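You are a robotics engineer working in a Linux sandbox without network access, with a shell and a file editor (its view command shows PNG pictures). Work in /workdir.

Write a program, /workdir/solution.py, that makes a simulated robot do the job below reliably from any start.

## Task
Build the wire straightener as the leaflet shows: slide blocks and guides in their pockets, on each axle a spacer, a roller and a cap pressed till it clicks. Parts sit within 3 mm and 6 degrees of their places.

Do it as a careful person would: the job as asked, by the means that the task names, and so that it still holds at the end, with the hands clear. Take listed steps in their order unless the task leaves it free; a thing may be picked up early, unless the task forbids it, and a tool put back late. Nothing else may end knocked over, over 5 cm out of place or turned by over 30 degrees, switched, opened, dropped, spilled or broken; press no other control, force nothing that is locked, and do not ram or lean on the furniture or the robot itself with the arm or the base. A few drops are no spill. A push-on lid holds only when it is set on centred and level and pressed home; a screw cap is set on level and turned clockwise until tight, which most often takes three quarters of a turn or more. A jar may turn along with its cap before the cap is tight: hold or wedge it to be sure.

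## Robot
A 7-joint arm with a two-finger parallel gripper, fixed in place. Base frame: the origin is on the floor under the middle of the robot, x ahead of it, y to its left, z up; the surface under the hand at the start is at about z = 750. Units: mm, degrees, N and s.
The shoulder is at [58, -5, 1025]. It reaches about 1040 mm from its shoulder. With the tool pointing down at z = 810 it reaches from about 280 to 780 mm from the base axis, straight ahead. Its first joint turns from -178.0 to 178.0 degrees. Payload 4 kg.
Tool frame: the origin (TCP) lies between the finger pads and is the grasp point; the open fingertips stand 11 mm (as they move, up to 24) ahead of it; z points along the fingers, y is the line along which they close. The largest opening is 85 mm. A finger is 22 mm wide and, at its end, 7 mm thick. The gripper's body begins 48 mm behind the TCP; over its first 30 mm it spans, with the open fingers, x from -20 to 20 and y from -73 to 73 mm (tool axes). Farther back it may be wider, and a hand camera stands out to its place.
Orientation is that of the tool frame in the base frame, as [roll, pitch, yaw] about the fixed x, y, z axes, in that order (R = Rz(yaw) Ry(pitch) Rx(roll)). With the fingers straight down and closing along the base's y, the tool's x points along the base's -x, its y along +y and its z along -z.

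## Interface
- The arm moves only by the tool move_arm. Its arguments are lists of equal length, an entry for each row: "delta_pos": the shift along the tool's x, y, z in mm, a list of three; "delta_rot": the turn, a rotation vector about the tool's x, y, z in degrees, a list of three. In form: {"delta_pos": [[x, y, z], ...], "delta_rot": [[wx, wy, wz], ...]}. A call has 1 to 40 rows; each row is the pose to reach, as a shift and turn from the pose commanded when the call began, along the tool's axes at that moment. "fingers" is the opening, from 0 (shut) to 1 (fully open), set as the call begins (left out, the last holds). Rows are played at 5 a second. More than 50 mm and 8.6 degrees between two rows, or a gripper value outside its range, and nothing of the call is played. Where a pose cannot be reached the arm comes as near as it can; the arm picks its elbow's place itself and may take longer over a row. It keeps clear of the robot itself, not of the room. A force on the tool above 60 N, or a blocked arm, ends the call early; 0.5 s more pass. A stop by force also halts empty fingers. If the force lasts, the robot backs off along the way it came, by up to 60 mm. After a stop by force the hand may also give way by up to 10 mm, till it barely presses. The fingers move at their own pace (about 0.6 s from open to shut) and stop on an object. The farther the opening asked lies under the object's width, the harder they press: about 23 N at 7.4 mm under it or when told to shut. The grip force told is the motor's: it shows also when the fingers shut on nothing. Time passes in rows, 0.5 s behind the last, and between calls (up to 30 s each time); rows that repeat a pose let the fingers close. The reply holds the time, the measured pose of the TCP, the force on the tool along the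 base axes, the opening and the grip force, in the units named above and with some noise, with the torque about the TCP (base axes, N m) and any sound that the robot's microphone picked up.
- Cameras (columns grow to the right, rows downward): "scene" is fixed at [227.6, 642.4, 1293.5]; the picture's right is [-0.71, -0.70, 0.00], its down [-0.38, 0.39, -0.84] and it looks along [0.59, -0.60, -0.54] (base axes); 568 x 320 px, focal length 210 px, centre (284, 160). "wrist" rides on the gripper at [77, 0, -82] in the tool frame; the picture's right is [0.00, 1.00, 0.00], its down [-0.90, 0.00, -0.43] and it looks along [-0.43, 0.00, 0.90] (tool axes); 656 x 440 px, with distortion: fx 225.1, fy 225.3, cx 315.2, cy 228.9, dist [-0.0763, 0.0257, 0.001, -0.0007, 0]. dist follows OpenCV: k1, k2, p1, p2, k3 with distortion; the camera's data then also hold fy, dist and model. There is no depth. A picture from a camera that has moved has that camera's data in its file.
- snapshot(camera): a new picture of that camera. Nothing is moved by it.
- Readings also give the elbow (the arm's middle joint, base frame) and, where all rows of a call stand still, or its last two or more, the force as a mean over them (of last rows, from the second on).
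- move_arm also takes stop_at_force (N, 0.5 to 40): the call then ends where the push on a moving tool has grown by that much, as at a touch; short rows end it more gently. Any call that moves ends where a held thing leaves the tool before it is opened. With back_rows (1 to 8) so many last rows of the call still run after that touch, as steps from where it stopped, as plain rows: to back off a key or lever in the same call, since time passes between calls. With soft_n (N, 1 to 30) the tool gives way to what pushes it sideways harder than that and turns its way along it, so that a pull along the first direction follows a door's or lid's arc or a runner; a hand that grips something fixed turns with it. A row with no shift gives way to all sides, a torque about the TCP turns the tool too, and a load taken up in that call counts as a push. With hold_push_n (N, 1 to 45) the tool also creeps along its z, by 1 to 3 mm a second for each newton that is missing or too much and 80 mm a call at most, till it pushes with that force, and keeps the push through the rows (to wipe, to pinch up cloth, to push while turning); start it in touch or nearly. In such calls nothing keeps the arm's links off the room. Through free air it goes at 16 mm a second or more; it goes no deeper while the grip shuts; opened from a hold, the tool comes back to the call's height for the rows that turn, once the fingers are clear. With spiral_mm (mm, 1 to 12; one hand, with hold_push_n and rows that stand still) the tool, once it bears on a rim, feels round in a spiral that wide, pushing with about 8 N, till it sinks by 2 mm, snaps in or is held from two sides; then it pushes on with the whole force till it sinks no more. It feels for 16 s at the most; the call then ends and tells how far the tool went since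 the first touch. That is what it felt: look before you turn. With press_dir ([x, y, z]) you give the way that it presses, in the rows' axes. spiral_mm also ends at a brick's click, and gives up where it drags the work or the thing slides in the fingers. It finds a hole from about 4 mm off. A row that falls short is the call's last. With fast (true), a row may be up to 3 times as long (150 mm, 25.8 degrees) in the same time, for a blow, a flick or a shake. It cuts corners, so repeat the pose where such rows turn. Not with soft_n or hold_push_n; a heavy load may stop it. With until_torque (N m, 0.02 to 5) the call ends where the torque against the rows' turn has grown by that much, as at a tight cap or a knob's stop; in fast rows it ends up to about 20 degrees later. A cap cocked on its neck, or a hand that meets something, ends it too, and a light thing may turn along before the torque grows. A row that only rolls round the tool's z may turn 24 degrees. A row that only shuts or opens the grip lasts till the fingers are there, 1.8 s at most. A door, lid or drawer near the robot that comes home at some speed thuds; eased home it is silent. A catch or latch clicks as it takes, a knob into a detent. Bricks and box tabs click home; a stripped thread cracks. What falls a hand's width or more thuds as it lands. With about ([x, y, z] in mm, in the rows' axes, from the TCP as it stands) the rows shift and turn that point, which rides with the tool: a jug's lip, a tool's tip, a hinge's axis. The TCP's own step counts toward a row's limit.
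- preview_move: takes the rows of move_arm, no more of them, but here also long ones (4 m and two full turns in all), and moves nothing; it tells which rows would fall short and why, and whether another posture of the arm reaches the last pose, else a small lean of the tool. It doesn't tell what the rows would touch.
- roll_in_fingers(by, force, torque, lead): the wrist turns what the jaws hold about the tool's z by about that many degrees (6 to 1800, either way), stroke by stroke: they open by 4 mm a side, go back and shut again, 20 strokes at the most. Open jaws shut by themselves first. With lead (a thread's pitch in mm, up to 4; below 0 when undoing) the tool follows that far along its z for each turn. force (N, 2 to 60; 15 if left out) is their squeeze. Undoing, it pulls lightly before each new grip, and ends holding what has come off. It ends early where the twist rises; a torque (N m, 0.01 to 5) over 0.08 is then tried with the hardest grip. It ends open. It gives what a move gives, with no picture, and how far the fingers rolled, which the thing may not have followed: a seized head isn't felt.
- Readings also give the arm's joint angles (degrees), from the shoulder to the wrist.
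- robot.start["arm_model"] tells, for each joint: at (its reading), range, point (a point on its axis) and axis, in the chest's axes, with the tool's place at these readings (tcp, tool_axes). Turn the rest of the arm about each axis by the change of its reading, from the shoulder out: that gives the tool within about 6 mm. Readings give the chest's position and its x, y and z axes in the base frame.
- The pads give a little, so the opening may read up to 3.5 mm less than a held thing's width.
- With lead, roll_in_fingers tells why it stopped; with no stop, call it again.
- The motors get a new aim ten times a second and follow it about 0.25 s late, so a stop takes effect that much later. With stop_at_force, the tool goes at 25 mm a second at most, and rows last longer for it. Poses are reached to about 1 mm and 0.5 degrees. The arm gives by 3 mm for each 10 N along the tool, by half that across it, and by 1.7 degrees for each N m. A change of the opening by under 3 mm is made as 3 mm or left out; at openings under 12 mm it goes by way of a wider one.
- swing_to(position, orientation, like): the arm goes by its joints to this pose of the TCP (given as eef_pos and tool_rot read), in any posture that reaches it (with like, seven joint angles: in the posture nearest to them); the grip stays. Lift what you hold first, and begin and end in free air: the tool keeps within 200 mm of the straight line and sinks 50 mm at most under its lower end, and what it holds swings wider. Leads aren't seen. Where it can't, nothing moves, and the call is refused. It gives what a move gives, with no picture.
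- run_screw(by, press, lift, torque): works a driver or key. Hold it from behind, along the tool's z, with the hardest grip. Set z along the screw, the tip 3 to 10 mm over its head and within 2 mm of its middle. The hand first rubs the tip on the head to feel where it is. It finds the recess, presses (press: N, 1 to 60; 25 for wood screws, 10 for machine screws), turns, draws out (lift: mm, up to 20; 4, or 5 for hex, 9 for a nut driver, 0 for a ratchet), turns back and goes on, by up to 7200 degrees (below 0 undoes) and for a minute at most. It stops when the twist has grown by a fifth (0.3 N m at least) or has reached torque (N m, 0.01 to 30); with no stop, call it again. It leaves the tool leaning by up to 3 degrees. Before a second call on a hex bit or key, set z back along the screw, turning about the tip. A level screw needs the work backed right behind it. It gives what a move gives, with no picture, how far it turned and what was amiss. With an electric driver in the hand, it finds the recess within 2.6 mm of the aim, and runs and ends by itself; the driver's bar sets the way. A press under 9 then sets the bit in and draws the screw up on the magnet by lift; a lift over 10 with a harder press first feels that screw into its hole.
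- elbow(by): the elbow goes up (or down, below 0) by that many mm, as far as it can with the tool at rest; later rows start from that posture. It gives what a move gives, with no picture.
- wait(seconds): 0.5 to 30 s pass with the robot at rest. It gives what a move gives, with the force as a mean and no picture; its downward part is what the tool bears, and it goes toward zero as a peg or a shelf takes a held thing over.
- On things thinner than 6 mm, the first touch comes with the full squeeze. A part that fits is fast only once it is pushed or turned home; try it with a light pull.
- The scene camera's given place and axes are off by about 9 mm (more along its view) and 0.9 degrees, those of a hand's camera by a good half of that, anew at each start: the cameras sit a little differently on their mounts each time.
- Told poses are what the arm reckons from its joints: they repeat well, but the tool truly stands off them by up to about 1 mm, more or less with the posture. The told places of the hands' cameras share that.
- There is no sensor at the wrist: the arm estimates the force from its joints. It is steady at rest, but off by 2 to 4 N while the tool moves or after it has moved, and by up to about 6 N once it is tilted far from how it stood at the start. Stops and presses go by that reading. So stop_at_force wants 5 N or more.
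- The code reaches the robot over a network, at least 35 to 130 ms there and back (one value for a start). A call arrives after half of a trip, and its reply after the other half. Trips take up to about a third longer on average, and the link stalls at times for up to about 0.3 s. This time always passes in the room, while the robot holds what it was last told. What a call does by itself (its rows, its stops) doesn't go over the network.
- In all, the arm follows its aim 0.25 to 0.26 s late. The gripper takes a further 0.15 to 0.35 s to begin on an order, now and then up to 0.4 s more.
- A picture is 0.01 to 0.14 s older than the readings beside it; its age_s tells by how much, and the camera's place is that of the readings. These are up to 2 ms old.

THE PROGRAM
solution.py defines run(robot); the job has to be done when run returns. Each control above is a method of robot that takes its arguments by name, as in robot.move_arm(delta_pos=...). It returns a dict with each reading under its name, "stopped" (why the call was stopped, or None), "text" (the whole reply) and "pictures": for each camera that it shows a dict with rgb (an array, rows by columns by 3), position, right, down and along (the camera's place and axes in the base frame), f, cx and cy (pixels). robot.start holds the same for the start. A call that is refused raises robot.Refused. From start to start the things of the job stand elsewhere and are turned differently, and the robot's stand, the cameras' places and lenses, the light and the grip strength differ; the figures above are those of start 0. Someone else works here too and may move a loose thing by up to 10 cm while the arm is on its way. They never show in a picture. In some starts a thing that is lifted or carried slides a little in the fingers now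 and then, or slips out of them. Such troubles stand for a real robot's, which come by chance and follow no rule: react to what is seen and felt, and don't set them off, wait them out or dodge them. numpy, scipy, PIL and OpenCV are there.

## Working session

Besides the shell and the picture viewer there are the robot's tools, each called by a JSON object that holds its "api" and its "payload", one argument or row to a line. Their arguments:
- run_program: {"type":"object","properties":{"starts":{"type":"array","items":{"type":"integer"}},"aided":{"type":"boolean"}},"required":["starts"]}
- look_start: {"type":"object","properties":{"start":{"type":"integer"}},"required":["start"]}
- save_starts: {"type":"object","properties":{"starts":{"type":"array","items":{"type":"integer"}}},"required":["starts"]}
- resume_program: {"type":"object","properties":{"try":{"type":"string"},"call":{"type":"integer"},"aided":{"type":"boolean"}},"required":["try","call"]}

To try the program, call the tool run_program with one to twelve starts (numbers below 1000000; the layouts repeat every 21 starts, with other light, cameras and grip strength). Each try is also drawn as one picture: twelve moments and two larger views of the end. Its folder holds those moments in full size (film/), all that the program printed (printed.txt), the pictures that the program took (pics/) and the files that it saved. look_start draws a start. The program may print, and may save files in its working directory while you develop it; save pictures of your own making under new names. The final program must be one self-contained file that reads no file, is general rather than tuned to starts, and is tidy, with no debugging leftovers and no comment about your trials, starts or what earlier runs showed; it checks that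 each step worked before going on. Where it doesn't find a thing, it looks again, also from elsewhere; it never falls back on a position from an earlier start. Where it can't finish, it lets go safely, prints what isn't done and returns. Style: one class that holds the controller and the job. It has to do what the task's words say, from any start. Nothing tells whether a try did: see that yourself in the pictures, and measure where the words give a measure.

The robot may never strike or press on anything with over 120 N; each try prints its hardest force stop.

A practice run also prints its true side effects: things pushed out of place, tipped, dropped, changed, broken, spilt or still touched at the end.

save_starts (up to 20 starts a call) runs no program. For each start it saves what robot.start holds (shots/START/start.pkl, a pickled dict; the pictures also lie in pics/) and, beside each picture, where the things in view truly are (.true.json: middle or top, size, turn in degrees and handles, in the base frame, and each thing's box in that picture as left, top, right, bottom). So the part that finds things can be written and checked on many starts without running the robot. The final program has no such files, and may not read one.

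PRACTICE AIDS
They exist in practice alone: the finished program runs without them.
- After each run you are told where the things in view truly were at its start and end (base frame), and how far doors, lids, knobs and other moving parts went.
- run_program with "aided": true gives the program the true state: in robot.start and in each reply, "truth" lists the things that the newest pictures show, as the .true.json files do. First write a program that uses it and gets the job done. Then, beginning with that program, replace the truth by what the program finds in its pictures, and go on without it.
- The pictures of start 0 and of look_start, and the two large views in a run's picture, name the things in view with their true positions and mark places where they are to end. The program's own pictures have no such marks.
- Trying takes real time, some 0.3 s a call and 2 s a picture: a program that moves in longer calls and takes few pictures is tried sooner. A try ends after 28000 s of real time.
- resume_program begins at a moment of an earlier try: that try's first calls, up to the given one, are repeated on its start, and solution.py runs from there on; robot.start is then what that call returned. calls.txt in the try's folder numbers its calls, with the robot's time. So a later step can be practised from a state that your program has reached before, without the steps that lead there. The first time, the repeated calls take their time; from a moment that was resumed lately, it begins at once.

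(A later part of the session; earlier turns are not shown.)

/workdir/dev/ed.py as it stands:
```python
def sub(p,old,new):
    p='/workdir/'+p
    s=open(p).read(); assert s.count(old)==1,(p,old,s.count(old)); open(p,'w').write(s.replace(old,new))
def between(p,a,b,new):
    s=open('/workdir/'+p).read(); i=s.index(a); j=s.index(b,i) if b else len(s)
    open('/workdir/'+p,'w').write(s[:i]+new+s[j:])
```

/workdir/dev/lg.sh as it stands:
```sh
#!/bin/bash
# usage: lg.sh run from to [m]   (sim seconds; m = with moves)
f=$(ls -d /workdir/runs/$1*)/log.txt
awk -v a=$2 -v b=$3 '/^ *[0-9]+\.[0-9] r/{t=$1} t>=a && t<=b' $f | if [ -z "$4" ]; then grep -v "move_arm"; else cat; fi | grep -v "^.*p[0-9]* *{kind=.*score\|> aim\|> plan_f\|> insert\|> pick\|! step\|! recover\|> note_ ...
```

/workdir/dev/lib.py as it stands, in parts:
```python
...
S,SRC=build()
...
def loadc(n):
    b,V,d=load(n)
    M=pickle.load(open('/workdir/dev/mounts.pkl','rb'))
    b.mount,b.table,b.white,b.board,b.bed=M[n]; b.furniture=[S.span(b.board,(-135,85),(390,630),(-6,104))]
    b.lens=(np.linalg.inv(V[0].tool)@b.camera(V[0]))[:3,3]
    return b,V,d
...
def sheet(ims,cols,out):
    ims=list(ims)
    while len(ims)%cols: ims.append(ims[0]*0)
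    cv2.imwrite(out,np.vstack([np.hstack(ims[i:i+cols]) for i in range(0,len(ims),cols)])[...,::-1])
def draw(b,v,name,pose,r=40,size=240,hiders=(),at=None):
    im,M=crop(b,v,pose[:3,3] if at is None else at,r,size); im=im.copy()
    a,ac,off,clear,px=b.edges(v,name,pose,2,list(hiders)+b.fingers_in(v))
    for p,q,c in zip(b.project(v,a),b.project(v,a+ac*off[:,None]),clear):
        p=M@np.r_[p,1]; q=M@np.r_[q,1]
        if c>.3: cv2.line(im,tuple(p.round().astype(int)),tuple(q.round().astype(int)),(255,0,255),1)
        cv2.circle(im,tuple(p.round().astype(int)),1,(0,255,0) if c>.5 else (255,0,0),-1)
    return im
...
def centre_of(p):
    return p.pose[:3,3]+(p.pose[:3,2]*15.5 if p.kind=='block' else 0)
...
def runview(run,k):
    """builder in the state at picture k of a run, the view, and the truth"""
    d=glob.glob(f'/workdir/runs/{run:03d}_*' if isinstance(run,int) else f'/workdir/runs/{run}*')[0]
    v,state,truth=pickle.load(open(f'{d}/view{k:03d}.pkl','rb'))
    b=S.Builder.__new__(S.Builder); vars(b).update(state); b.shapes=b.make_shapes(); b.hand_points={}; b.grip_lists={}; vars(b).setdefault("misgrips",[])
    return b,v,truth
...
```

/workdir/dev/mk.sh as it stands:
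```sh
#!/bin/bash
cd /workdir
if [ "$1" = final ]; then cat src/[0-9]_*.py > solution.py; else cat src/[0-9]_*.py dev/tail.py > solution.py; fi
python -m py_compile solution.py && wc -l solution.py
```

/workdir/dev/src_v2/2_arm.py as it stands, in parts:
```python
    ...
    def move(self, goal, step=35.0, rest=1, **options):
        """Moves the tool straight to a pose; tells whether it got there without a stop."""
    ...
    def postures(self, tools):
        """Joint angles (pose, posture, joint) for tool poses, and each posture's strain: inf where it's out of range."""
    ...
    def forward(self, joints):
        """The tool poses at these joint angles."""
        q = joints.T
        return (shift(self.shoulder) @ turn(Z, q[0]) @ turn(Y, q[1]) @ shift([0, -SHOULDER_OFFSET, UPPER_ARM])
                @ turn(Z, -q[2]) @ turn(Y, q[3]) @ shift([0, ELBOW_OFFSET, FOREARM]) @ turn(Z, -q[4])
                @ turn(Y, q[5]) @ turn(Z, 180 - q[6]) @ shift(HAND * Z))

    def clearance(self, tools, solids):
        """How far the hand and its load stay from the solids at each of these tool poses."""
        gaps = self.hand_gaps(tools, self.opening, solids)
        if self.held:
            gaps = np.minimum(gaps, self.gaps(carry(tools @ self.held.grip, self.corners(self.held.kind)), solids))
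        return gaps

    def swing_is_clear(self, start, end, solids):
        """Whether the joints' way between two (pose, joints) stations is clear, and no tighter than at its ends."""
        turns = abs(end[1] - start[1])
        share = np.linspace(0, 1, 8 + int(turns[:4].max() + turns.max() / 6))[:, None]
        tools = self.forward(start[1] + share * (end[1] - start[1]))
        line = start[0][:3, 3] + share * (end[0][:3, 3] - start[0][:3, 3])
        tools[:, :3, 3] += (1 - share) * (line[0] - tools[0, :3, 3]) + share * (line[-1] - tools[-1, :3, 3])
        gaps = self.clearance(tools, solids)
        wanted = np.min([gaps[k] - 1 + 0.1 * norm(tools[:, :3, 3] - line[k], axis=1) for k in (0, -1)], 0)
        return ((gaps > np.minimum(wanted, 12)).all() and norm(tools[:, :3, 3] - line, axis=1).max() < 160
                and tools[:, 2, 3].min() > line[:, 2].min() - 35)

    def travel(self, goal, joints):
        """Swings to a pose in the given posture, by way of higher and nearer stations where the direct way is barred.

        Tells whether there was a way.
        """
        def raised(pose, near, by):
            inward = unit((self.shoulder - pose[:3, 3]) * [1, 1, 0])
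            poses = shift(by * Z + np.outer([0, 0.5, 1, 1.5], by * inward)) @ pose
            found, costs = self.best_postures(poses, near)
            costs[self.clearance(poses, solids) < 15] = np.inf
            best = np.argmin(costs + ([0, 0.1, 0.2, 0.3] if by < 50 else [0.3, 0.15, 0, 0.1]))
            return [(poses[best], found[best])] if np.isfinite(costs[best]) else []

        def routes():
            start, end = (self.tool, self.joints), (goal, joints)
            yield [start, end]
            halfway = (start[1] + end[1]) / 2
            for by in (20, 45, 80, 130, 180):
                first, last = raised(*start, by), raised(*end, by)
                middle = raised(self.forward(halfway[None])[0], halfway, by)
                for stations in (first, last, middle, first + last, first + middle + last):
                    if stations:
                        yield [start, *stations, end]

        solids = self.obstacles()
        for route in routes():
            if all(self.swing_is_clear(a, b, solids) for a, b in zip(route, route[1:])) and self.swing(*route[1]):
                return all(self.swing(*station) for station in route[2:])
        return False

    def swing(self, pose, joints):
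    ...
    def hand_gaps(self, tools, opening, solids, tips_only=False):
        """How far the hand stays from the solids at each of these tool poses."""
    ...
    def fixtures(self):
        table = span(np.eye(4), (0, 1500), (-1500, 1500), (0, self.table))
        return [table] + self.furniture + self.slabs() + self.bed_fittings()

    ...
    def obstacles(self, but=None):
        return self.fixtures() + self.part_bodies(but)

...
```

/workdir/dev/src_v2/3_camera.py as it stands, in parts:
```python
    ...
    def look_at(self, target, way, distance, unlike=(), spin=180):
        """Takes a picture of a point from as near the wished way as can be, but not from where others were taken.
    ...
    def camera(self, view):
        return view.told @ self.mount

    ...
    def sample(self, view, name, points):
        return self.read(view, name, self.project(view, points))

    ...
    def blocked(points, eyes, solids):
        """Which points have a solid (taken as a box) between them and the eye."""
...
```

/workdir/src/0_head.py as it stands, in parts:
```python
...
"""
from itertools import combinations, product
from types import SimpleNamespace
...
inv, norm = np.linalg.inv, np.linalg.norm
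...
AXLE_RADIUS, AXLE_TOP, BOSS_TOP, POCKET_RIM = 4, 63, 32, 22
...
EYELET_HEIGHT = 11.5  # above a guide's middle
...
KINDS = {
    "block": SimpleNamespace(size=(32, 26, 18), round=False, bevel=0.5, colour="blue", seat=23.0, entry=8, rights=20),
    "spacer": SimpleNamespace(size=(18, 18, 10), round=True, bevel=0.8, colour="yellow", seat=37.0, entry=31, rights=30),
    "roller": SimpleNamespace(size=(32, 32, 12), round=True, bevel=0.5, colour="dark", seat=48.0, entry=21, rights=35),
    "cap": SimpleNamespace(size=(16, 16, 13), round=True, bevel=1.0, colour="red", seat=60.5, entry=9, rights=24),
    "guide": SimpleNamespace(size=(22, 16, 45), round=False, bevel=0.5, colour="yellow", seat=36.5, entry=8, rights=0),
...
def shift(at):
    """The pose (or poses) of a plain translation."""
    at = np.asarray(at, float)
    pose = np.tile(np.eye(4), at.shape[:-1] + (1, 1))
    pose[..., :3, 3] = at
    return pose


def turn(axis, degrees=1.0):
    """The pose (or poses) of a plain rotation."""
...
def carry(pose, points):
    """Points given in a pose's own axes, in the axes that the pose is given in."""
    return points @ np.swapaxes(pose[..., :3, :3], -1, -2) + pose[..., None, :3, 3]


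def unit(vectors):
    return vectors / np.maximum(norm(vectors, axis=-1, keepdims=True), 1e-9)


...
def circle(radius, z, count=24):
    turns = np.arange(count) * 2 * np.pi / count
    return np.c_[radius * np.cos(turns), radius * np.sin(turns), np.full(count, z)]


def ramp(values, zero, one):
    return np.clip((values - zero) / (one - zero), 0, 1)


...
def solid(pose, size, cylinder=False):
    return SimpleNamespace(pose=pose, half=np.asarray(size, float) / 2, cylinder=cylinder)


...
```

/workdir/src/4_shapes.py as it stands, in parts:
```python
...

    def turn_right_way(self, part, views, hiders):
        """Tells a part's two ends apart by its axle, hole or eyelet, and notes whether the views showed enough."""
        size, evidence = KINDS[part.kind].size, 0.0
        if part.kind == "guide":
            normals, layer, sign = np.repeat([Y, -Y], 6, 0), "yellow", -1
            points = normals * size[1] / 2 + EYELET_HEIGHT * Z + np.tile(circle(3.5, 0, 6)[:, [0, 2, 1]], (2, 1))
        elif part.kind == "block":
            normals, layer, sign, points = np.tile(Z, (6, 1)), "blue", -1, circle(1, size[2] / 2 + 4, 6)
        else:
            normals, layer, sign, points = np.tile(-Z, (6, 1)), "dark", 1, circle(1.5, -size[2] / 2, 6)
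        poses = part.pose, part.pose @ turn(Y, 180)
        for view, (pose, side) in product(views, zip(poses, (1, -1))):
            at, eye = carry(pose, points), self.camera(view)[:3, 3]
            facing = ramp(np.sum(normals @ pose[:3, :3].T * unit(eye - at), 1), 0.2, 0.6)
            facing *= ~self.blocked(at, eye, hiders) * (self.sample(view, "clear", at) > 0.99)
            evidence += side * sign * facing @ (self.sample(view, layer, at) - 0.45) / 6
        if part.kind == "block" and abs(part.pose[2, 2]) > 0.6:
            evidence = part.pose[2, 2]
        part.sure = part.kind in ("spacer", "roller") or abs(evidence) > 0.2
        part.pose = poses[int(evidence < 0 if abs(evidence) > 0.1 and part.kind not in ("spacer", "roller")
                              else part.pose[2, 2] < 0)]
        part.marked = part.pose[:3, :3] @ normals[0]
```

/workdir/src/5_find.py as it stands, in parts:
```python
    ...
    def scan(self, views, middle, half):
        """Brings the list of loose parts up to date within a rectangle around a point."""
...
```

View /tmp/a.png

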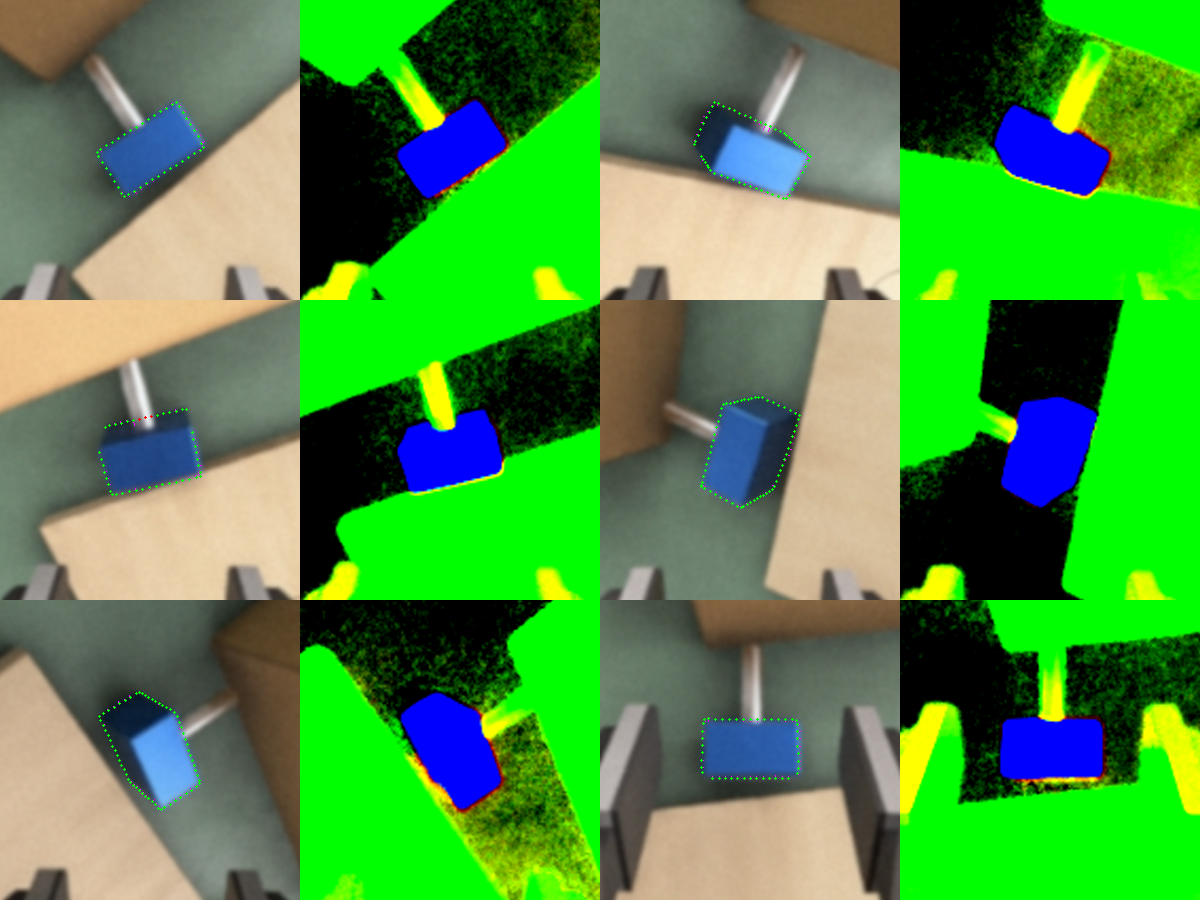

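```bash
cd /workdir; export OMP_NUM_THREADS=1 OPENBLAS_NUM_THREADS=1; cat > dev/e1.py <<'E'
from ed import *
between('src/4_shapes.py','    def turn_right_way(',None,'''    def mark_shows(self, kind, pose, view, hiders):
        """How well a view shows a block's axle, a cap's hole or a guide's eyelet where a pose puts it."""
        size, eye = KINDS[kind].size, self.camera(view)[:3, 3]
        if kind == "block":
            at = carry(pose, np.outer(size[2] / 2 + np.arange(5, 28, 3), Z))
            aside = 1.8 * AXLE_RADIUS * unit(np.cross(pose[:3, 2], eye - at))
            middle, *sides = (self.sample(view, "rgb", at + k * aside) for k in (0, -1, 1))
            contrast = np.min([norm(middle - side, axis=1) / (norm(middle + side, axis=1) + 0.1) for side in sides], 0)
            shows = ramp(contrast, 0.02, 0.08) * ~self.blocked(at, eye, [solid(pose, size)])
        else:
            if kind == "guide":
                normals = np.repeat([Y, -Y], 6, 0)
                at = carry(pose, normals * size[1] / 2 + EYELET_HEIGHT * Z + np.tile(circle(3.5, 0, 6)[:, [0, 2, 1]], (2, 1)))
                shows = 2 * (0.45 - self.sample(view, "yellow", at))
            else:
                normals, at = -Z, carry(pose, circle(1.5, -size[2] / 2, 6))
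                shows = self.sample(view, "dark", at) - 0.45
            shows *= ramp(np.sum(normals @ pose[:3, :3].T * unit(eye - at), 1), 0.2, 0.6)
        return np.mean(shows * ~self.blocked(at, eye, hiders) * (self.sample(view, "clear", at) > 0.99))

    def turn_right_way(self, part, views, hiders):
        """Tells a part's two ends apart, and notes whether the views showed enough for that."""
        poses = part.pose, part.pose @ turn(Y, 180)
        evidence = np.sign(part.pose[2, 2] + 1e-9)
        if part.kind in ("cap", "guide") or (part.kind == "block" and abs(part.pose[2, 2]) < 0.6):
            evidence = 0.1 * evidence + sum(side * self.mark_shows(part.kind, pose, view, hiders)
                                            for view, (pose, side) in product(views, zip(poses, (1, -1))))
        part.pose, part.sure = poses[int(evidence < 0)], abs(evidence) > 0.25
        part.marked = part.pose[:3, :3] @ {"guide": Y, "block": X}.get(part.kind, -Z)
''')
E
cd dev; python e1.py; cat > t_ends.py <<'E'
from lib import *
import re
# blocks that are not upright, in stored runs
def ev(b,p,V,kind):
    poses=p,p@S.turn(S.Y,180)
    return [round(b.mark_shows(kind,poses[0],v,b.fixtures())-b.mark_shows(kind,poses[1],v,b.fixtures()),2) for v in V]
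for n in (5,10,12,17):
    b,V,d=loadc(n)
    b.loose=[]; b.scan(V[:15], b.board[:3, 3] - 85 * S.X, (295, 520))
    for p in b.loose:
        if p.kind=='block':
            vs=sorted([v for v in V if b.sample(v,'clear',p.pose[None,:3,3])[0]>.99],key=lambda v:S.norm(b.camera(v)[:3,3]-p.pose[:3,3]))[:8]
            t=min([t for v in V for t in v.truth if 'block' in t['name']],key=lambda t:S.norm(t['centre']-p.pose[:3,3]))
            print(n,S.norm(centre_of(p)-t['centre']).round(1),p.pose[:3,2],p.sure,ev(b,p.pose,vs,'block'))
for run,ks in (('017_start115',range(21,27)),('016_start131',range(18,40)),('016_start117',range(18,40)),('017_start111',range(18,30))):
    for k in ks:
        b,v,truth=runview(run,k); v.maps={}
        for p in b.loose:
            if p.kind=='block' and abs(p.pose[2,2])<.9 and S.norm(b.camera(v)[:3,3]-p.pose[:3,3])<260:
                t=min([t for t in truth if 'block' in t['name']],key=lambda t:S.norm(t['centre']-p.pose[:3,3]))
                print(run,k,S.norm(centre_of(p)-t['centre']).round(1),p.pose[:3,2],ev(b,p.pose,[v],'block'))
E
python t_ends.py | sed 's/np.float64//g'
```

```text
5 1.3 [-0.  0.  1.] True [np.float32(0.88), np.float32(0.72), np.float32(0.93), np.float32(1.0), np.float32(0.97), np.float32(1.0), np.float32(1.0), np.float32(0.96)]
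5 0.5 [0.11 0.99 0.  ] False [np.float32(-0.39), np.float32(-0.29), np.float32(0.28), np.float32(0.27), np.float32(0.17), np.float32(0.12), np.float32(-0.02), np.float32(-0.14)]
10 1.6 [ 0.12  0.99 -0.  ] True [np.float32(-0.38), np.float32(-0.38), np.float32(0.61), np.float32(0.6), np.float32(0.88), np.float32(0.88), np.float32(0.38), np.float32(0.99)]
10 2.0 [ 0. -0.  1.] True [np.float32(0.81), np.float32(0.94), np.float32(0.79), np.float32(1.0), np.float32(0.62), np.float32(1.0), np.float32(0.82), np.float32(1.0)]
12 1.8 [-0.02  0.44  0.9 ] True [np.float32(1.0), np.float32(1.0), np.float32(1.0), np.float32(1.0), np.float32(1.0), np.float32(0.75), np.float32(1.0), np.float32(1.0)]
12 1.8 [0. 0. 1.] True [np.float32(0.78), np.float32(0.96), np.float32(0.38), np.float32(1.0), np.float32(0.89), np.float32(1.0), np.float32(0.98), np.float32(0.0)]
17 1.3 [-0.21  0.53  0.82] True [np.float32(0.92), np.float32(0.94), np.float32(0.29), np.float32(0.3), np.float32(0.88), np.float32(0.94), np.float32(0.67), np.float32(0.77)]
17 1.0 [0. 0. 1.] True [np.float32(0.84), np.float32(1.0), np.float32(1.0), np.float32(1.0), np.float32(0.98), np.float32(1.0), np.float32(1.0), np.float32(0.0)]
017_start115 21 1.5 [0.15 0.99 0.  ] [np.float32(0.97)]
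017_start115 22 1.5 [0.15 0.99 0.  ] [np.float32(0.85)]
017_start115 23 30.5 [-0.13 -0.99  0.  ] [np.float32(-0.88)]
017_start115 24 30.4 [-0.13 -0.99  0.  ] [np.float32(-0.71)]
017_start115 25 30.4 [-0.13 -0.99  0.  ] [np.float32(-0.76)]
017_start115 26 30.4 [-0.13 -0.99  0.  ] [np.float32(-0.81)]
016_start131 18 1.7 [0.13 0.99 0.  ] [np.float32(0.81)]
016_start131 22 1.7 [0.15 0.99 0.  ] [np.float32(0.08)]
016_start131 25 1.7 [0.15 0.99 0.  ] [np.float32(0.86)]
016_start131 26 1.7 [0.15 0.99 0.  ] [np.float32(0.73)]
016_start131 27 31.8 [-0.14 -0.99  0.  ] [np.float32(-0.49)]
016_start131 28 31.8 [-0.12 -0.99  0.  ] [np.float32(-0.58)]
016_start131 29 1.8 [0.12 0.99 0.  ] [np.float32(0.79)]
016_start131 30 1.2 [0.5  0.87 0.  ] [np.float32(0.97)]
016_start131 31 1.2 [0.5  0.87 0.  ] [np.float32(0.87)]
016_start131 32 1.4 [0.49 0.87 0.  ] [np.float32(0.38)]
016_start131 33 1.2 [0.5  0.87 0.  ] [np.float32(0.98)]
016_start117 22 2.3 [0.01 0.46 0.89] [np.float32(1.0)]
016_start117 23 2.3 [0.01 0.46 0.89] [np.float32(1.0)]
016_start117 25 2.0 [-0.    0.44  0.9 ] [np.float32(1.0)]
```

```bash
cd /workdir/dev; export OMP_NUM_THREADS=1 OPENBLAS_NUM_THREADS=1; cat > t_route.py <<'E'
from lib import *
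b,v,truth=runview('017_start139',84)
print(b.tool,b.joints,b.opening)
sol=b.obstacles()
print([round(float(b.hand_gaps(b.tool[None],b.opening,[s])[0]),1) for s in sol[:6]], b.hand_gaps(b.tool[None],b.opening,sol))
print('fk',b.forward(b.joints[None])[0]); print(b.postures(b.tool[None]))
calls=[]
def swing(p,j): calls.append((p[:3,3],j)); return False
b.swing=swing
try: b.look_at(np.array([655.7,99.6,762]),S.Z,260)
except RuntimeError as e: print(e)
print(len(calls)); print(*calls[:12],sep='\n')
E
python t_route.py
```

```text
[[  0.94   0.34   0.08 747.8 ]
 [  0.34  -0.94   0.04 212.8 ]
 [  0.09  -0.01  -1.   888.1 ]
 [  0.     0.     0.     1.  ]] [16.9 63.8  0.5 28.9 -1.2 82.1  3.1] 29.6
[20.0, 0.5, 20.0, 20.0, 20.0, 20.0] [0.54]
fk [[  0.94   0.34   0.08 747.72]
 [  0.34  -0.94   0.04 212.55]
 [  0.09  -0.01  -1.   887.48]
 [  0.     0.     0.     1.  ]]
(array([[[ 16.92,  63.74,  -0.  ,  28.93,  -0.66,  82.05,   2.86],
        [ 13.4 ,  64.19, -16.2 ,  28.93,  14.29,  82.56,  -1.42],
        [ 20.44,  64.19,  16.2 ,  28.93, -15.61,  82.65,   7.13],
        [ 10.18,  65.51, -32.23,  28.93,  29.14,  84.14,  -5.42],
        [ 23.66,  65.51,  32.23,  28.93, -30.44,  84.33,  11.09],
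        [  7.52,  67.56, -47.95,  28.93,  43.79,  86.68,  -8.87],
        [ 26.32,  67.56,  47.95,  28.93, -45.08,  86.95,  14.48]]]), array([[0.05, 0.11, 0.11, 0.3 , 0.3 , 0.62, 0.62]]))
there is no place to look from
1
(array([534.9 , 115.04, 998.81]), array([ 49.96,  21.67,  36.33,  96.54,   2.54,  52.01, -48.96]))
```

```bash
cd /workdir/dev; export OMP_NUM_THREADS=1 OPENBLAS_NUM_THREADS=1; cat > t_route.py <<'E'
from lib import *
b,v,truth=runview('017_start139',84)
def swing(p,j): print('SWING',p[:3,3],j); return False
b.swing=swing
o=b.swing_is_clear; n=[0]
def clear(start,end,solids):
    r=o(start,end,solids); n[0]+=1
    if n[0]<26:
        share=np.linspace(0,1,12)[:,None]; tools=b.forward(start[1]+share*(end[1]-start[1]))
        print(r,start[0][:3,3],end[0][:3,3],end[1].round(),b.clearance(tools,solids).round(), tools[:,2,3].min().round())
    return r
b.swing_is_clear=clear
try: b.look_at(np.array([655.7,99.6,762]),S.Z,260)
except RuntimeError as e: print(e)
print(b.board[:3,3],[(f.pose[:3,3],f.half) for f in b.furniture])
E
python t_route.py; cat > t_tmp.py <<'E'
from lib import *
ims=[]
for n in (5,10):
    b,V,d=loadc(n)
    b.loose=[]; b.scan(V[:15], b.board[:3, 3] - 85 * S.X, (295, 520))
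    for p in b.loose:
        if p.kind=='block' and p.pose[2,2]<.5:
            vs=sorted([v for v in V if b.sample(v,'clear',p.pose[None,:3,3])[0]>.99],key=lambda v:S.norm(b.camera(v)[:3,3]-p.pose[:3,3]))[:5]
            ims+=[draw(b,v,'block',p.pose,r=55,size=240,hiders=b.fixtures()) for v in vs]
sheet(ims,5,'/tmp/a.png')
E
python t_tmp.py
```

```text
False [747.8 212.8 888.1] [614.45  63.16 918.81] [ -2.  32.   0.  91. -22.  46.  65.] [ 1. -2.  5. 15. 20. 20. 20. 20. 20. 20. 20. 20.] 887.0
False [747.8 212.8 888.1] [719.14 203.93 908.1 ] [17. 56. -0. 41. -1. 77.  3.] [ 1. -0.  0.  0.  1.  4.  7.  9. 12. 15. 18. 20.] 887.0
False [747.8 212.8 888.1] [614.45  63.16 938.81] [ -2.  31.  -0.  90. -21.  49.  64.] [ 1. -2.  6. 16. 20. 20. 20. 20. 20. 20. 20. 20.] 887.0
False [747.8 212.8 888.1] [703.38 138.49 928.66] [  7.  47.  -0.  58. -11.  67.  33.] [ 1. -3. -2.  1.  6. 10. 16. 20. 20. 20. 20. 20.] 887.0
False [747.8 212.8 888.1] [719.14 203.93 908.1 ] [17. 56. -0. 41. -1. 77.  3.] [ 1. -0.  0.  0.  1.  4.  7.  9. 12. 15. 18. 20.] 887.0
False [747.8 212.8 888.1] [719.14 203.93 908.1 ] [17. 56. -0. 41. -1. 77.  3.] [ 1. -0.  0.  0.  1.  4.  7.  9. 12. 15. 18. 20.] 887.0
False [747.8 212.8 888.1] [704.81 199.49 933.1 ] [17. 53.  0. 44. -1. 78.  3.] [ 1. -0.  0.  2.  6. 10. 14. 18. 20. 20. 20. 20.] 887.0
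False [747.8 212.8 888.1] [614.45  63.16 963.81] [ -2.  29.  -0.  87. -20.  53.  62.] [ 1. -2.  6. 16. 20. 20. 20. 20. 20. 20. 20. 20.] 887.0
False [747.8 212.8 888.1] [703.38 138.49 953.66] [  7.  46.   0.  55. -11.  71.  33.] [ 1. -3. -2.  2.  6. 11. 16. 20. 20. 20. 20. 20.] 887.0
False [747.8 212.8 888.1] [704.81 199.49 933.1 ] [17. 53.  0. 44. -1. 78.  3.] [ 1. -0.  0.  2.  6. 10. 14. 18. 20. 20. 20. 20.] 887.0
False [747.8 212.8 888.1] [704.81 199.49 933.1 ] [17. 53.  0. 44. -1. 78.  3.] [ 1. -0.  0.  2.  6. 10. 14. 18. 20. 20. 20. 20.] 887.0
False [747.8 212.8 888.1] [671.38 189.14 968.1 ] [17. 45. -0. 52. -1. 77.  3.] [ 1. -0.  3.  9. 15. 20. 20. 20. 20. 20. 20. 20.] 887.0
False [747.8 212.8 888.1] [534.96  54.09 998.81] [ -4.  17.  -0.  99. -20.  54.  64.] [ 1.  1. 14. 20. 20. 20. 20. 20. 20. 20. 20. 20.] 887.0
False [747.8 212.8 888.1] [625.17 121.64 988.66] [  7.  33.  -0.  73. -11.  66.  34.] [ 1. -1.  7. 16. 20. 20. 20. 20. 20. 20. 20. 20.] 887.0
False [747.8 212.8 888.1] [671.38 189.14 968.1 ] [17. 45. -0. 52. -1. 77.  3.] [ 1. -0.  3.  9. 15. 20. 20. 20. 20. 20. 20. 20.] 887.0
False [747.8 212.8 888.1] [671.38 189.14 968.1 ] [17. 45. -0. 52. -1. 77.  3.] [ 1. -0.  3.  9. 15. 20. 20. 20. 20. 20. 20. 20.] 887.0
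False [747.8 212.8 888.1] [ 623.61  174.35 1018.1 ] [17. 36. -0. 61. -1. 78.  3.] [ 1.  0.  9. 18. 20. 20. 20. 20. 20. 20. 20. 20.] 887.0
False [747.8 212.8 888.1] [ 485.29   48.42 1048.81] [ -5.   8.   0. 101. -19.  61.  62.] [ 1.  3. 19. 20. 20. 20. 20. 20. 20. 20. 20. 20.] 887.0
False [747.8 212.8 888.1] [ 576.29  111.11 1038.66] [  6.  25.   0.  78. -11.  70.  34.] [ 1.  1. 12. 20. 20. 20. 20. 20. 20. 20. 20. 20.] 887.0
False [747.8 212.8 888.1] [ 623.61  174.35 1018.1 ] [17. 36. -0. 61. -1. 78.  3.] [ 1.  0.  9. 18. 20. 20. 20. 20. 20. 20. 20. 20.] 887.0
False [747.8 212.8 888.1] [ 623.61  174.35 1018.1 ] [17. 36. -0. 61. -1. 78.  3.] [ 1.  0.  9. 18. 20. 20. 20. 20. 20. 20. 20. 20.] 887.0
False [747.8 212.8 888.1] [ 575.85  159.57 1068.1 ] [17. 28. -0. 66. -1. 81.  3.] [ 1.  2. 14. 20. 20. 20. 20. 20. 20. 20. 20. 20.] 887.0
False [747.8 212.8 888.1] [ 525.03   52.95 1098.81] [ -4.  12.  -0.  87. -17.  70.  58.] [ 1.  2. 15. 20. 20. 20. 20. 20. 20. 20. 20. 20.] 887.0
False [747.8 212.8 888.1] [ 527.42  100.58 1088.66] [  5.  17.   0.  80. -11.  75.  34.] [ 1.  3. 17. 20. 20. 20. 20. 20. 20. 20. 20. 20.] 887.0
False [747.8 212.8 888.1] [ 575.85  159.57 1068.1 ] [17. 28. -0. 66. -1. 81.  3.] [ 1.  2. 14. 20. 20. 20. 20. 20. 20. 20. 20. 20.] 887.0
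SWING [534.9  115.04 998.81] [ 49.96  21.67  36.33  96.54   2.54  52.01 -48.96]
there is no place to look from
[633.39 280.77 756.05] [(array([1038.38, -199.06, 1090.31]), array([195., 420., 360.])), (array([1113.98,  680.95,  988.26]), array([200., 500., 400.])), (array([608.04, 791.19, 805.16]), array([111., 121.,  56.]))]
```

View /tmp/a.png

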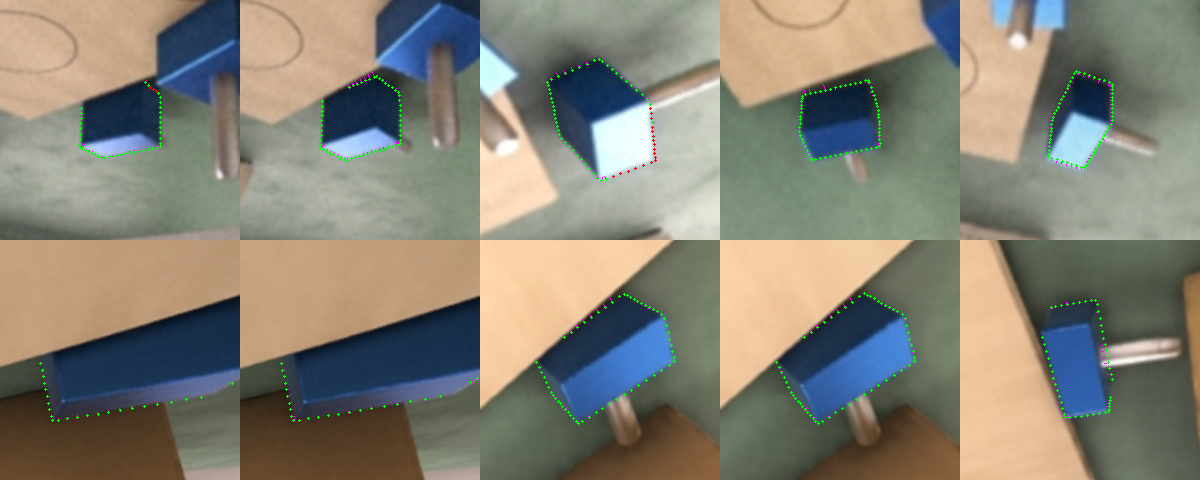

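```bash
cd /workdir/dev; export OMP_NUM_THREADS=1 OPENBLAS_NUM_THREADS=1; cat > e1.py <<'E'
from ed import *
sub('src/4_shapes.py','''            shows = ramp(contrast, 0.02, 0.08) * ~self.blocked(at, eye, [solid(pose, size)])
''','''            shows = ramp(contrast, 0.02, 0.08) * (1 - self.sample(view, "blue", at))
            shows *= ramp(abs(unit(eye - at) @ pose[:3, 2]), 0.9, 0.6)
''')
between('src/2_arm.py','    def swing_is_clear(','    def travel(','''    def passage(self, start, end, solids):
        """The motion, if any, whose way between two (pose, joints) stations is clear and no tighter than at its ends."""
        turns = abs(end[1] - start[1])
        share = np.linspace(0, 1, 8 + int(turns[:4].max() + turns.max() / 6))[:, None]
        line = start[0][:3, 3] + share * (end[0][:3, 3] - start[0][:3, 3])
        arc = self.forward(start[1] + share * (end[1] - start[1]))
        arc[:, :3, 3] += (1 - share) * (line[0] - arc[0, :3, 3]) + share * (line[-1] - arc[-1, :3, 3])
        ways = [(self.swing, arc, 0.1)]
        if np.allclose(start[0][:3, :3], end[0][:3, :3]) and turns.max() < 45:
            ways.append((self.glide, shift(line - line[0]) @ start[0], 0.0))
        for motion, tools, stray in ways:
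            gaps = self.clearance(tools, solids)
            wanted = np.min([gaps[k] - 1 + stray * norm(tools[:, :3, 3] - line[k], axis=1) for k in (0, -1)], 0)
            if ((gaps > np.minimum(wanted, 12)).all() and norm(tools[:, :3, 3] - line, axis=1).max() < 160
                    and tools[:, 2, 3].min() > line[:, 2].min() - 35):
                return motion
        return None

''')
sub('src/2_arm.py','''            if all(self.swing_is_clear(a, b, solids) for a, b in zip(route, route[1:])) and self.swing(*route[1]):
                return all(self.swing(*station) for station in route[2:])
        return False
''','''            motions = list(takewhile(bool, (self.passage(a, b, solids) for a, b in zip(route, route[1:]))))
            if len(motions) == len(route) - 1 and motions[0](*route[1]):
                return all(motion(*station) for motion, station in zip(motions[1:], route[2:]))
        return False

    def glide(self, pose, _joints):
        """Goes in a straight line to a pose near by."""
        if not self.move(pose, step=12, stop_at_force=12):
            raise RuntimeError("the hand was stopped on its way")
        return True
''')
sub('src/2_arm.py','"""Swings to a pose in the given posture, by way','"""Goes to a pose in the given posture, by way')
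sub('src/0_head.py','from itertools import combinations, product','from itertools import product, takewhile')
E
python e1.py; grep -n "combinations" ../src/*; python t_ends.py | sed 's/np.float32//g' | head -8; cat > t_route.py <<'E'
from lib import *
b,v,truth=runview('017_start139',84)
def swing(p,j): print('SWING',p[:3,3],j); return True
def glide(p,j): print('GLIDE',p[:3,3],j); return True
b.swing=swing; b.glide=glide; b.look=lambda:None
b.look_at(np.array([655.7,99.6,762]),S.Z,260)
E
python t_route.py; cd ..;  W=230 dev/lg.sh 017_start115 880 1000 m | grep -v "{kind=" | tail -22; grep -n "grip on the roller" -B14 runs/017_start115/log.txt | cut -c1-220 | grep "step \[\|plan_fit\|fit roller" 
```

```text
5 1.3 [-0.  0.  1.] True [(0.88), (0.72), (0.74), (0.18), (0.49), (0.29), (0.6), (0.96)]
5 0.5 [0.11 0.99 0.  ] True [(-0.07), (-0.08), (0.29), (0.21), (0.16), (0.12), (-0.02), (-0.14)]
10 1.6 [ 0.12  0.99 -0.  ] True [(-0.01), (-0.01), (0.58), (0.58), (0.88), (0.88), (0.44), (0.99)]
10 2.0 [ 0. -0.  1.] True [(0.11), (0.45), (0.35), (0.0), (0.59), (0.0), (0.0), (0.47)]
12 1.8 [-0.02  0.44  0.9 ] True [(1.0), (1.0), (1.0), (1.0), (0.98), (0.75), (0.78), (0.98)]
12 1.8 [0. 0. 1.] True [(0.78), (0.04), (0.25), (0.0), (0.41), (0.43), (0.52), (0.0)]
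17 1.3 [-0.21  0.53  0.82] True [(0.92), (0.94), (0.29), (0.3), (0.88), (0.92), (0.67), (0.67)]
17 1.0 [0. 0. 1.] True [(0.13), (1.0), (0.36), (0.85), (0.61), (0.58), (0.21), (0.0)]
GLIDE [719.14 203.93 908.1 ] [16.91 56.25 -0.   41.48 -0.67 77.    2.93]
SWING [614.45  63.16 918.81] [ -2.03  31.97   0.    91.22 -21.79  46.17  65.26]
#519 [-1.7 -0.2 16.6] {'sf': 10} -> [747.5 114.4 858.9] F[1.9 0.4 1.8] w31.9 
968.4 #520 p190 see_held True d[0.3 0.2 0. ]
968.4 #520 p190 fit bed n1 d[1. 0.2 0.2] r[ 0.1 -0.1 0.2] m0.10
#521 [0.7 0.4 3.8] {'sf': 8} -> [748.3 114.1 853.9] F[-0.7 0.3 0.5] w31.9 
#522 [ 0.5 -0.1 -1.3] {'sf': 8} -> [748.8 114.4 855.5] F[ 0.1 0.7 -0.3] w31.9 
970.5 #522 p190 > feel_home 
#523 [-0.9 -0. 10.2] {'sf': 8} -> [748.7 114.2 846.1] F[-0.8 1.4 -0.2] w31.9 
#524 [-2.2 -0. 23.8] {'sf': 8} -> [748.4 114.1 830.9] F[2. 1. 1.1] w31.9 STOP
975.7 #524 p190 < feel_home True
#525 [0. 0. 0.] {'fingers': 0.54} -> [749. 115.1 830.9] F[2.7 1.2 0.3] w45.6 
#526 [ 4. 0.1 -44.8] {} -> [749. 114.2 876. ] F[ 1.2 -0.3 -0.1] w46.0 
979.0 #527 p191 fit bed n1 d[1. 0.2 0.2] r[ 0.1 -0.1 0. ] m0.07
979.0 #527 p191 fit roller n1 d[0.1 0.3 0. ] r[-0. 0. 0.] m0.08
979.0 #527 p191 < plan_fitting {start=<[659.5 296.8 768.5] z[ 0 0 100] yaw-60> goal=<[721.1 213.4 809.9] z[ 0 0 100] yaw0> tool=<[ 3.6 0. 20.6] z[-17 0 -98] yaw90> width=32.00 extras=[14, 14]}
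#528 [0. 0. 0.] {'fingers': 0.5411764705882353} -> [749. 114.2 875.8] F[ 1.2 -0.3 -0.1] w46.0 
983.6 #531 p192 fit roller n1 d[-1.1 -0.4 -0.1] r[ 0. -0. 0.1] m0.18
#532 [-5.7 -0.9 24.8] {'sf': 10} -> [654.8 294.7 808.6] F[0.9 1.3 1.9] w45.6 
#533 [-3.1 -0. 19.4] {'sf': 8} -> [654.7 294.9 788.8] F[1.5 0.7 2.5] w45.6 
#534 [0. 0. 0.] {'fingers': 0.0} -> [654.9 295.1 789. ] F[ 0.3 -0.1 1.2] w0.0 
#535 [0. 0. 0.] {'fingers': 0.5411764705882353} -> [654.9 295.1 789. ] F[ 0.4 -0.2 1.3] w45.6 
991.0 #535 p192 ! pick: the grip on the roller is wrong
#536 [ 19.2 -0.6 -110.2] {} -> [654.8 295.2 901.3] F[1.9 0.9 1.9] w45.6 
585- 979.0 r1056 #527 p191    fit roller n1 d[0.1 0.3 0. ] r[-0.  0.  0.] m0.08
586- 979.0 r1056 #527 p191 > step [{kind=roller at=[-14.  33.] filled=False tries=0 misses=0 presses=0}]
587- 979.0 r1056 #527 p191  > plan_fitting 
588- 979.0 r1056 #527 p191  < plan_fitting {start=<[659.5 296.8 768.5] z[  0   0 100] yaw-60> goal=<[721.1 213.4 809.9] z[  0   0 100] yaw0> tool=<[ 3.6  0.  20.6] z[-17   0 -98] yaw90> width=32.00 extras=[14, 14]}
591- 983.6 r1062 #531 p192   fit roller n1 d[-1.1 -0.4 -0.1] r[ 0.  -0.   0.1] m0.18
```

```bash
cd /workdir; dev/mk.sh; W=200 dev/lg.sh 017_start111 40 140 | head -24; echo; W=200 dev/lg.sh 016_start131 80 220 | head -24; for r in runs/017*; do echo $r $(grep -c "feel_home False" $r/log.txt) $(grep -c "> press" $r/log.txt) $(grep -c snap $r/log.txt) $(grep -c "> set_down" $r/log.txt);  done
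```

```text
1563 solution.py
53.2 #35 p17 fit board n15 d[ 5.5 0.8 -1. ] r[ 0. 0.1 -0. ] m0.09
53.2 #35 p17 fit carton n15 d[-9.8 -5.5 0. ] r[-0.1 0. -0. ] m0.09
53.2 #35 p17 fit bed n15 d[ 6.1 -0.1 0.2] r[ 0.1 -0.1 0. ] m0.19
53.2 #35 p17 > step [{kind=block at=[-14. 33.] tries=0 misses=0}]
53.2 #35 p17 < plan_fitting {start=<[547.6 361.7 770.3] z[ 0 0 100] yaw11> goal=<[768.5 261.6 784.1] z[ 0 0 100] yaw-90> tool=<[ 7.6 0. 26. ] z[-17 0 -98] yaw90> width=26.00 extras=[14, 14]}
68.4 #39 p18 fit block n1 d[0. 0. 0.] r[0. 0. 0.] m1.00
68.4 #39 p18 ! pick: the block isn't where it was
68.4 #39 p18 > recover 
70.4 #40 p18 > search [[547.6 361.7 770.3]]
81.1 #46 p21 > step [{kind=block at=[-14. 33.] tries=1 misses=0}]
81.1 #46 p21 < plan_fitting {start=<[616.1 230.5 770. ] z[ 0 0 100] yaw59> goal=<[768.5 261.6 784.1] z[ 0 0 100] yaw-90> tool=<[ 7.6 0. 26. ] z[-17 0 -98] yaw90> width=26.00 extras=[14, 14]}
88.4 #49 p22 fit block n1 d[ 3.9 -2. -0.1] r[-0. -0. -0.8] m0.37
88.4 #49 p22 ! pick: the block isn't where it was
88.4 #49 p22 > recover 
90.7 #50 p22 > search [[616.1 230.5 770. ]]
101.5 #56 p25 > step [{kind=block at=[-14. 33.] tries=2 misses=0}]
101.5 #56 p25 < plan_fitting {start=<[606.1 392.2 770. ] z[ 0 0 100] yaw-15> goal=<[768.5 261.6 784.1] z[ 0 0 100] yaw-90> tool=<[ 7.6 0. 26. ] z[-17 0 -98] yaw90> width=26.00 extras=[14, 14]}
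107.2 #59 p26 fit block n1 d[-0.3 -2.5 -0.2] r[-0. 0. -0.5] m0.19
121.4 #66 p27 see_held True d[ 1. 1.1 -0. ]
121.4 #66 p27 fit bed n1 d[ 0.5 -0.3 -0.3] r[ 0.1 0.1 -0. ] m0.04
123.3 #67 p27 > feel_home 
127.6 #69 p27 < feel_home True
131.0 #72 p28 fit bed n1 d[ 0.5 0.2 -0.2] r[0.1 0. 0. ] m0.10
131.0 #72 p28 fit block n1 d[-0.6 0. 0.1] r[ 0. -0. -0.4] m0.21

89.7 #55 p23 see_held True d[ 0.6 -0.2 -0. ]
89.7 #55 p23 fit bed n1 d[ 0.6 -0.3 -0.1] r[0. 0.1 0. ] m0.05
90.8 #56 p23 > feel_home 
95.1 #58 p23 < feel_home True
98.5 #61 p24 fit bed n1 d[ 0.5 -0.1 -0.3] r[ 0.1 0.1 -0.1] m0.08
98.5 #61 p24 fit block n1 d[-0.8 0. 0.1] r[ 0. -0. 0.3] m0.22
98.5 #61 p24 > step [{kind=block at=[-14. -33.] tries=0 misses=0}]
98.5 #61 p24 > examine [{kind=block pose=<[771.1 432. 762.9] z[15 99 0] yaw-96> score=0.03 tilt=90 misfit=0.19 sure=True}]
117.3 #70 p28 < examine {kind=block pose=<[771.3 432.1 762.8] z[12 99 0] yaw-69> score=0.12 tilt=90 misfit=0.11 sure=True}
117.3 #70 p28 > plan_staging [{kind=block pose=<[771.3 432.1 762.8] z[12 99 0] yaw-69> score=0.12 tilt=90 misfit=0.11 sure=True}]
117.3 #70 p28 < plan_staging {start=<[771.3 432.1 762.8] z[12 99 0] yaw-69> goal=<[ 634. -174.6 773.9] z[50 87 0] yaw-165> tool=<[ 0. 13.8 -11.6] z[ 0 -77 64] yaw180> width=32.00 extras=[14, 14]}
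125.1 #73 p29 fit block n1 d[ 0.1 -0.1 0.1] r[ 0. 0. -0.7] m0.08
133.2 #78 p29 > set_down 
147.4 #85 p29 > step [{kind=block at=[-14. -33.] tries=1 misses=0}]
147.4 #85 p29 > examine [{kind=block pose=<[ 634. -174.6 773.9] z[50 87 0] yaw-165> misfit=0.00 sure=False}]
162.2 #92 p32 < examine {kind=block pose=<[ 633.8 -174.2 773.9] z[50 87 0] yaw-157> score=0.04 tilt=90 misfit=0.20 sure=True}
162.2 #92 p32 > plan_staging [{kind=block pose=<[ 633.8 -174.2 773.9] z[50 87 0] yaw-157> score=0.04 tilt=90 misfit=0.20 sure=True}]
162.2 #92 p32 < plan_staging {start=<[ 633.8 -174.2 773.9] z[50 87 0] yaw23> goal=<[ 634. -174.6 769.9] z[ 0 0 100] yaw90> tool=<[ -0. -15.3 18.2] z[ 0 64 -77] yaw180> width=32.00 extras=[14, 14]}
178.3 #98 p33 fit block n1 d[-0.2 -0.3 -0. ] r[-0. 0. 0.] m0.34
186.6 #103 p33 > set_down 
205.2 #109 p33 > step [{kind=block at=[-14. -33.] tries=2 misses=0}]
205.2 #109 p33 > examine [{kind=block pose=<[ 634. -174.6 769.9] z[ 0 0 100] yaw90> misfit=0.00 sure=False}]
215.8 #115 p35 < examine {kind=block pose=<[ 633.4 -175.3 769.8] z[ 0 0 100] yaw90> score=0.20 tilt=0 misfit=0.11 sure=True}
215.8 #115 p35 < plan_fitting {start=<[ 633.4 -175.3 769.8] z[ 0 0 100] yaw-90> goal=<[719.2 47.2 783.9] z[ 0 0 100] yaw-90> tool=<[ 2.2 0. 25.5] z[ -9 0 -100] yaw90> width=26.00 extras=[14, 14]}
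runs/017_start1 2 0 5 2
runs/017_start111 1 0 5 2
runs/017_start115 0 0 0 1
runs/017_start116 1 0 5 4
runs/017_start139 0 0 3 2
runs/017_start3 0 0 5 2
```

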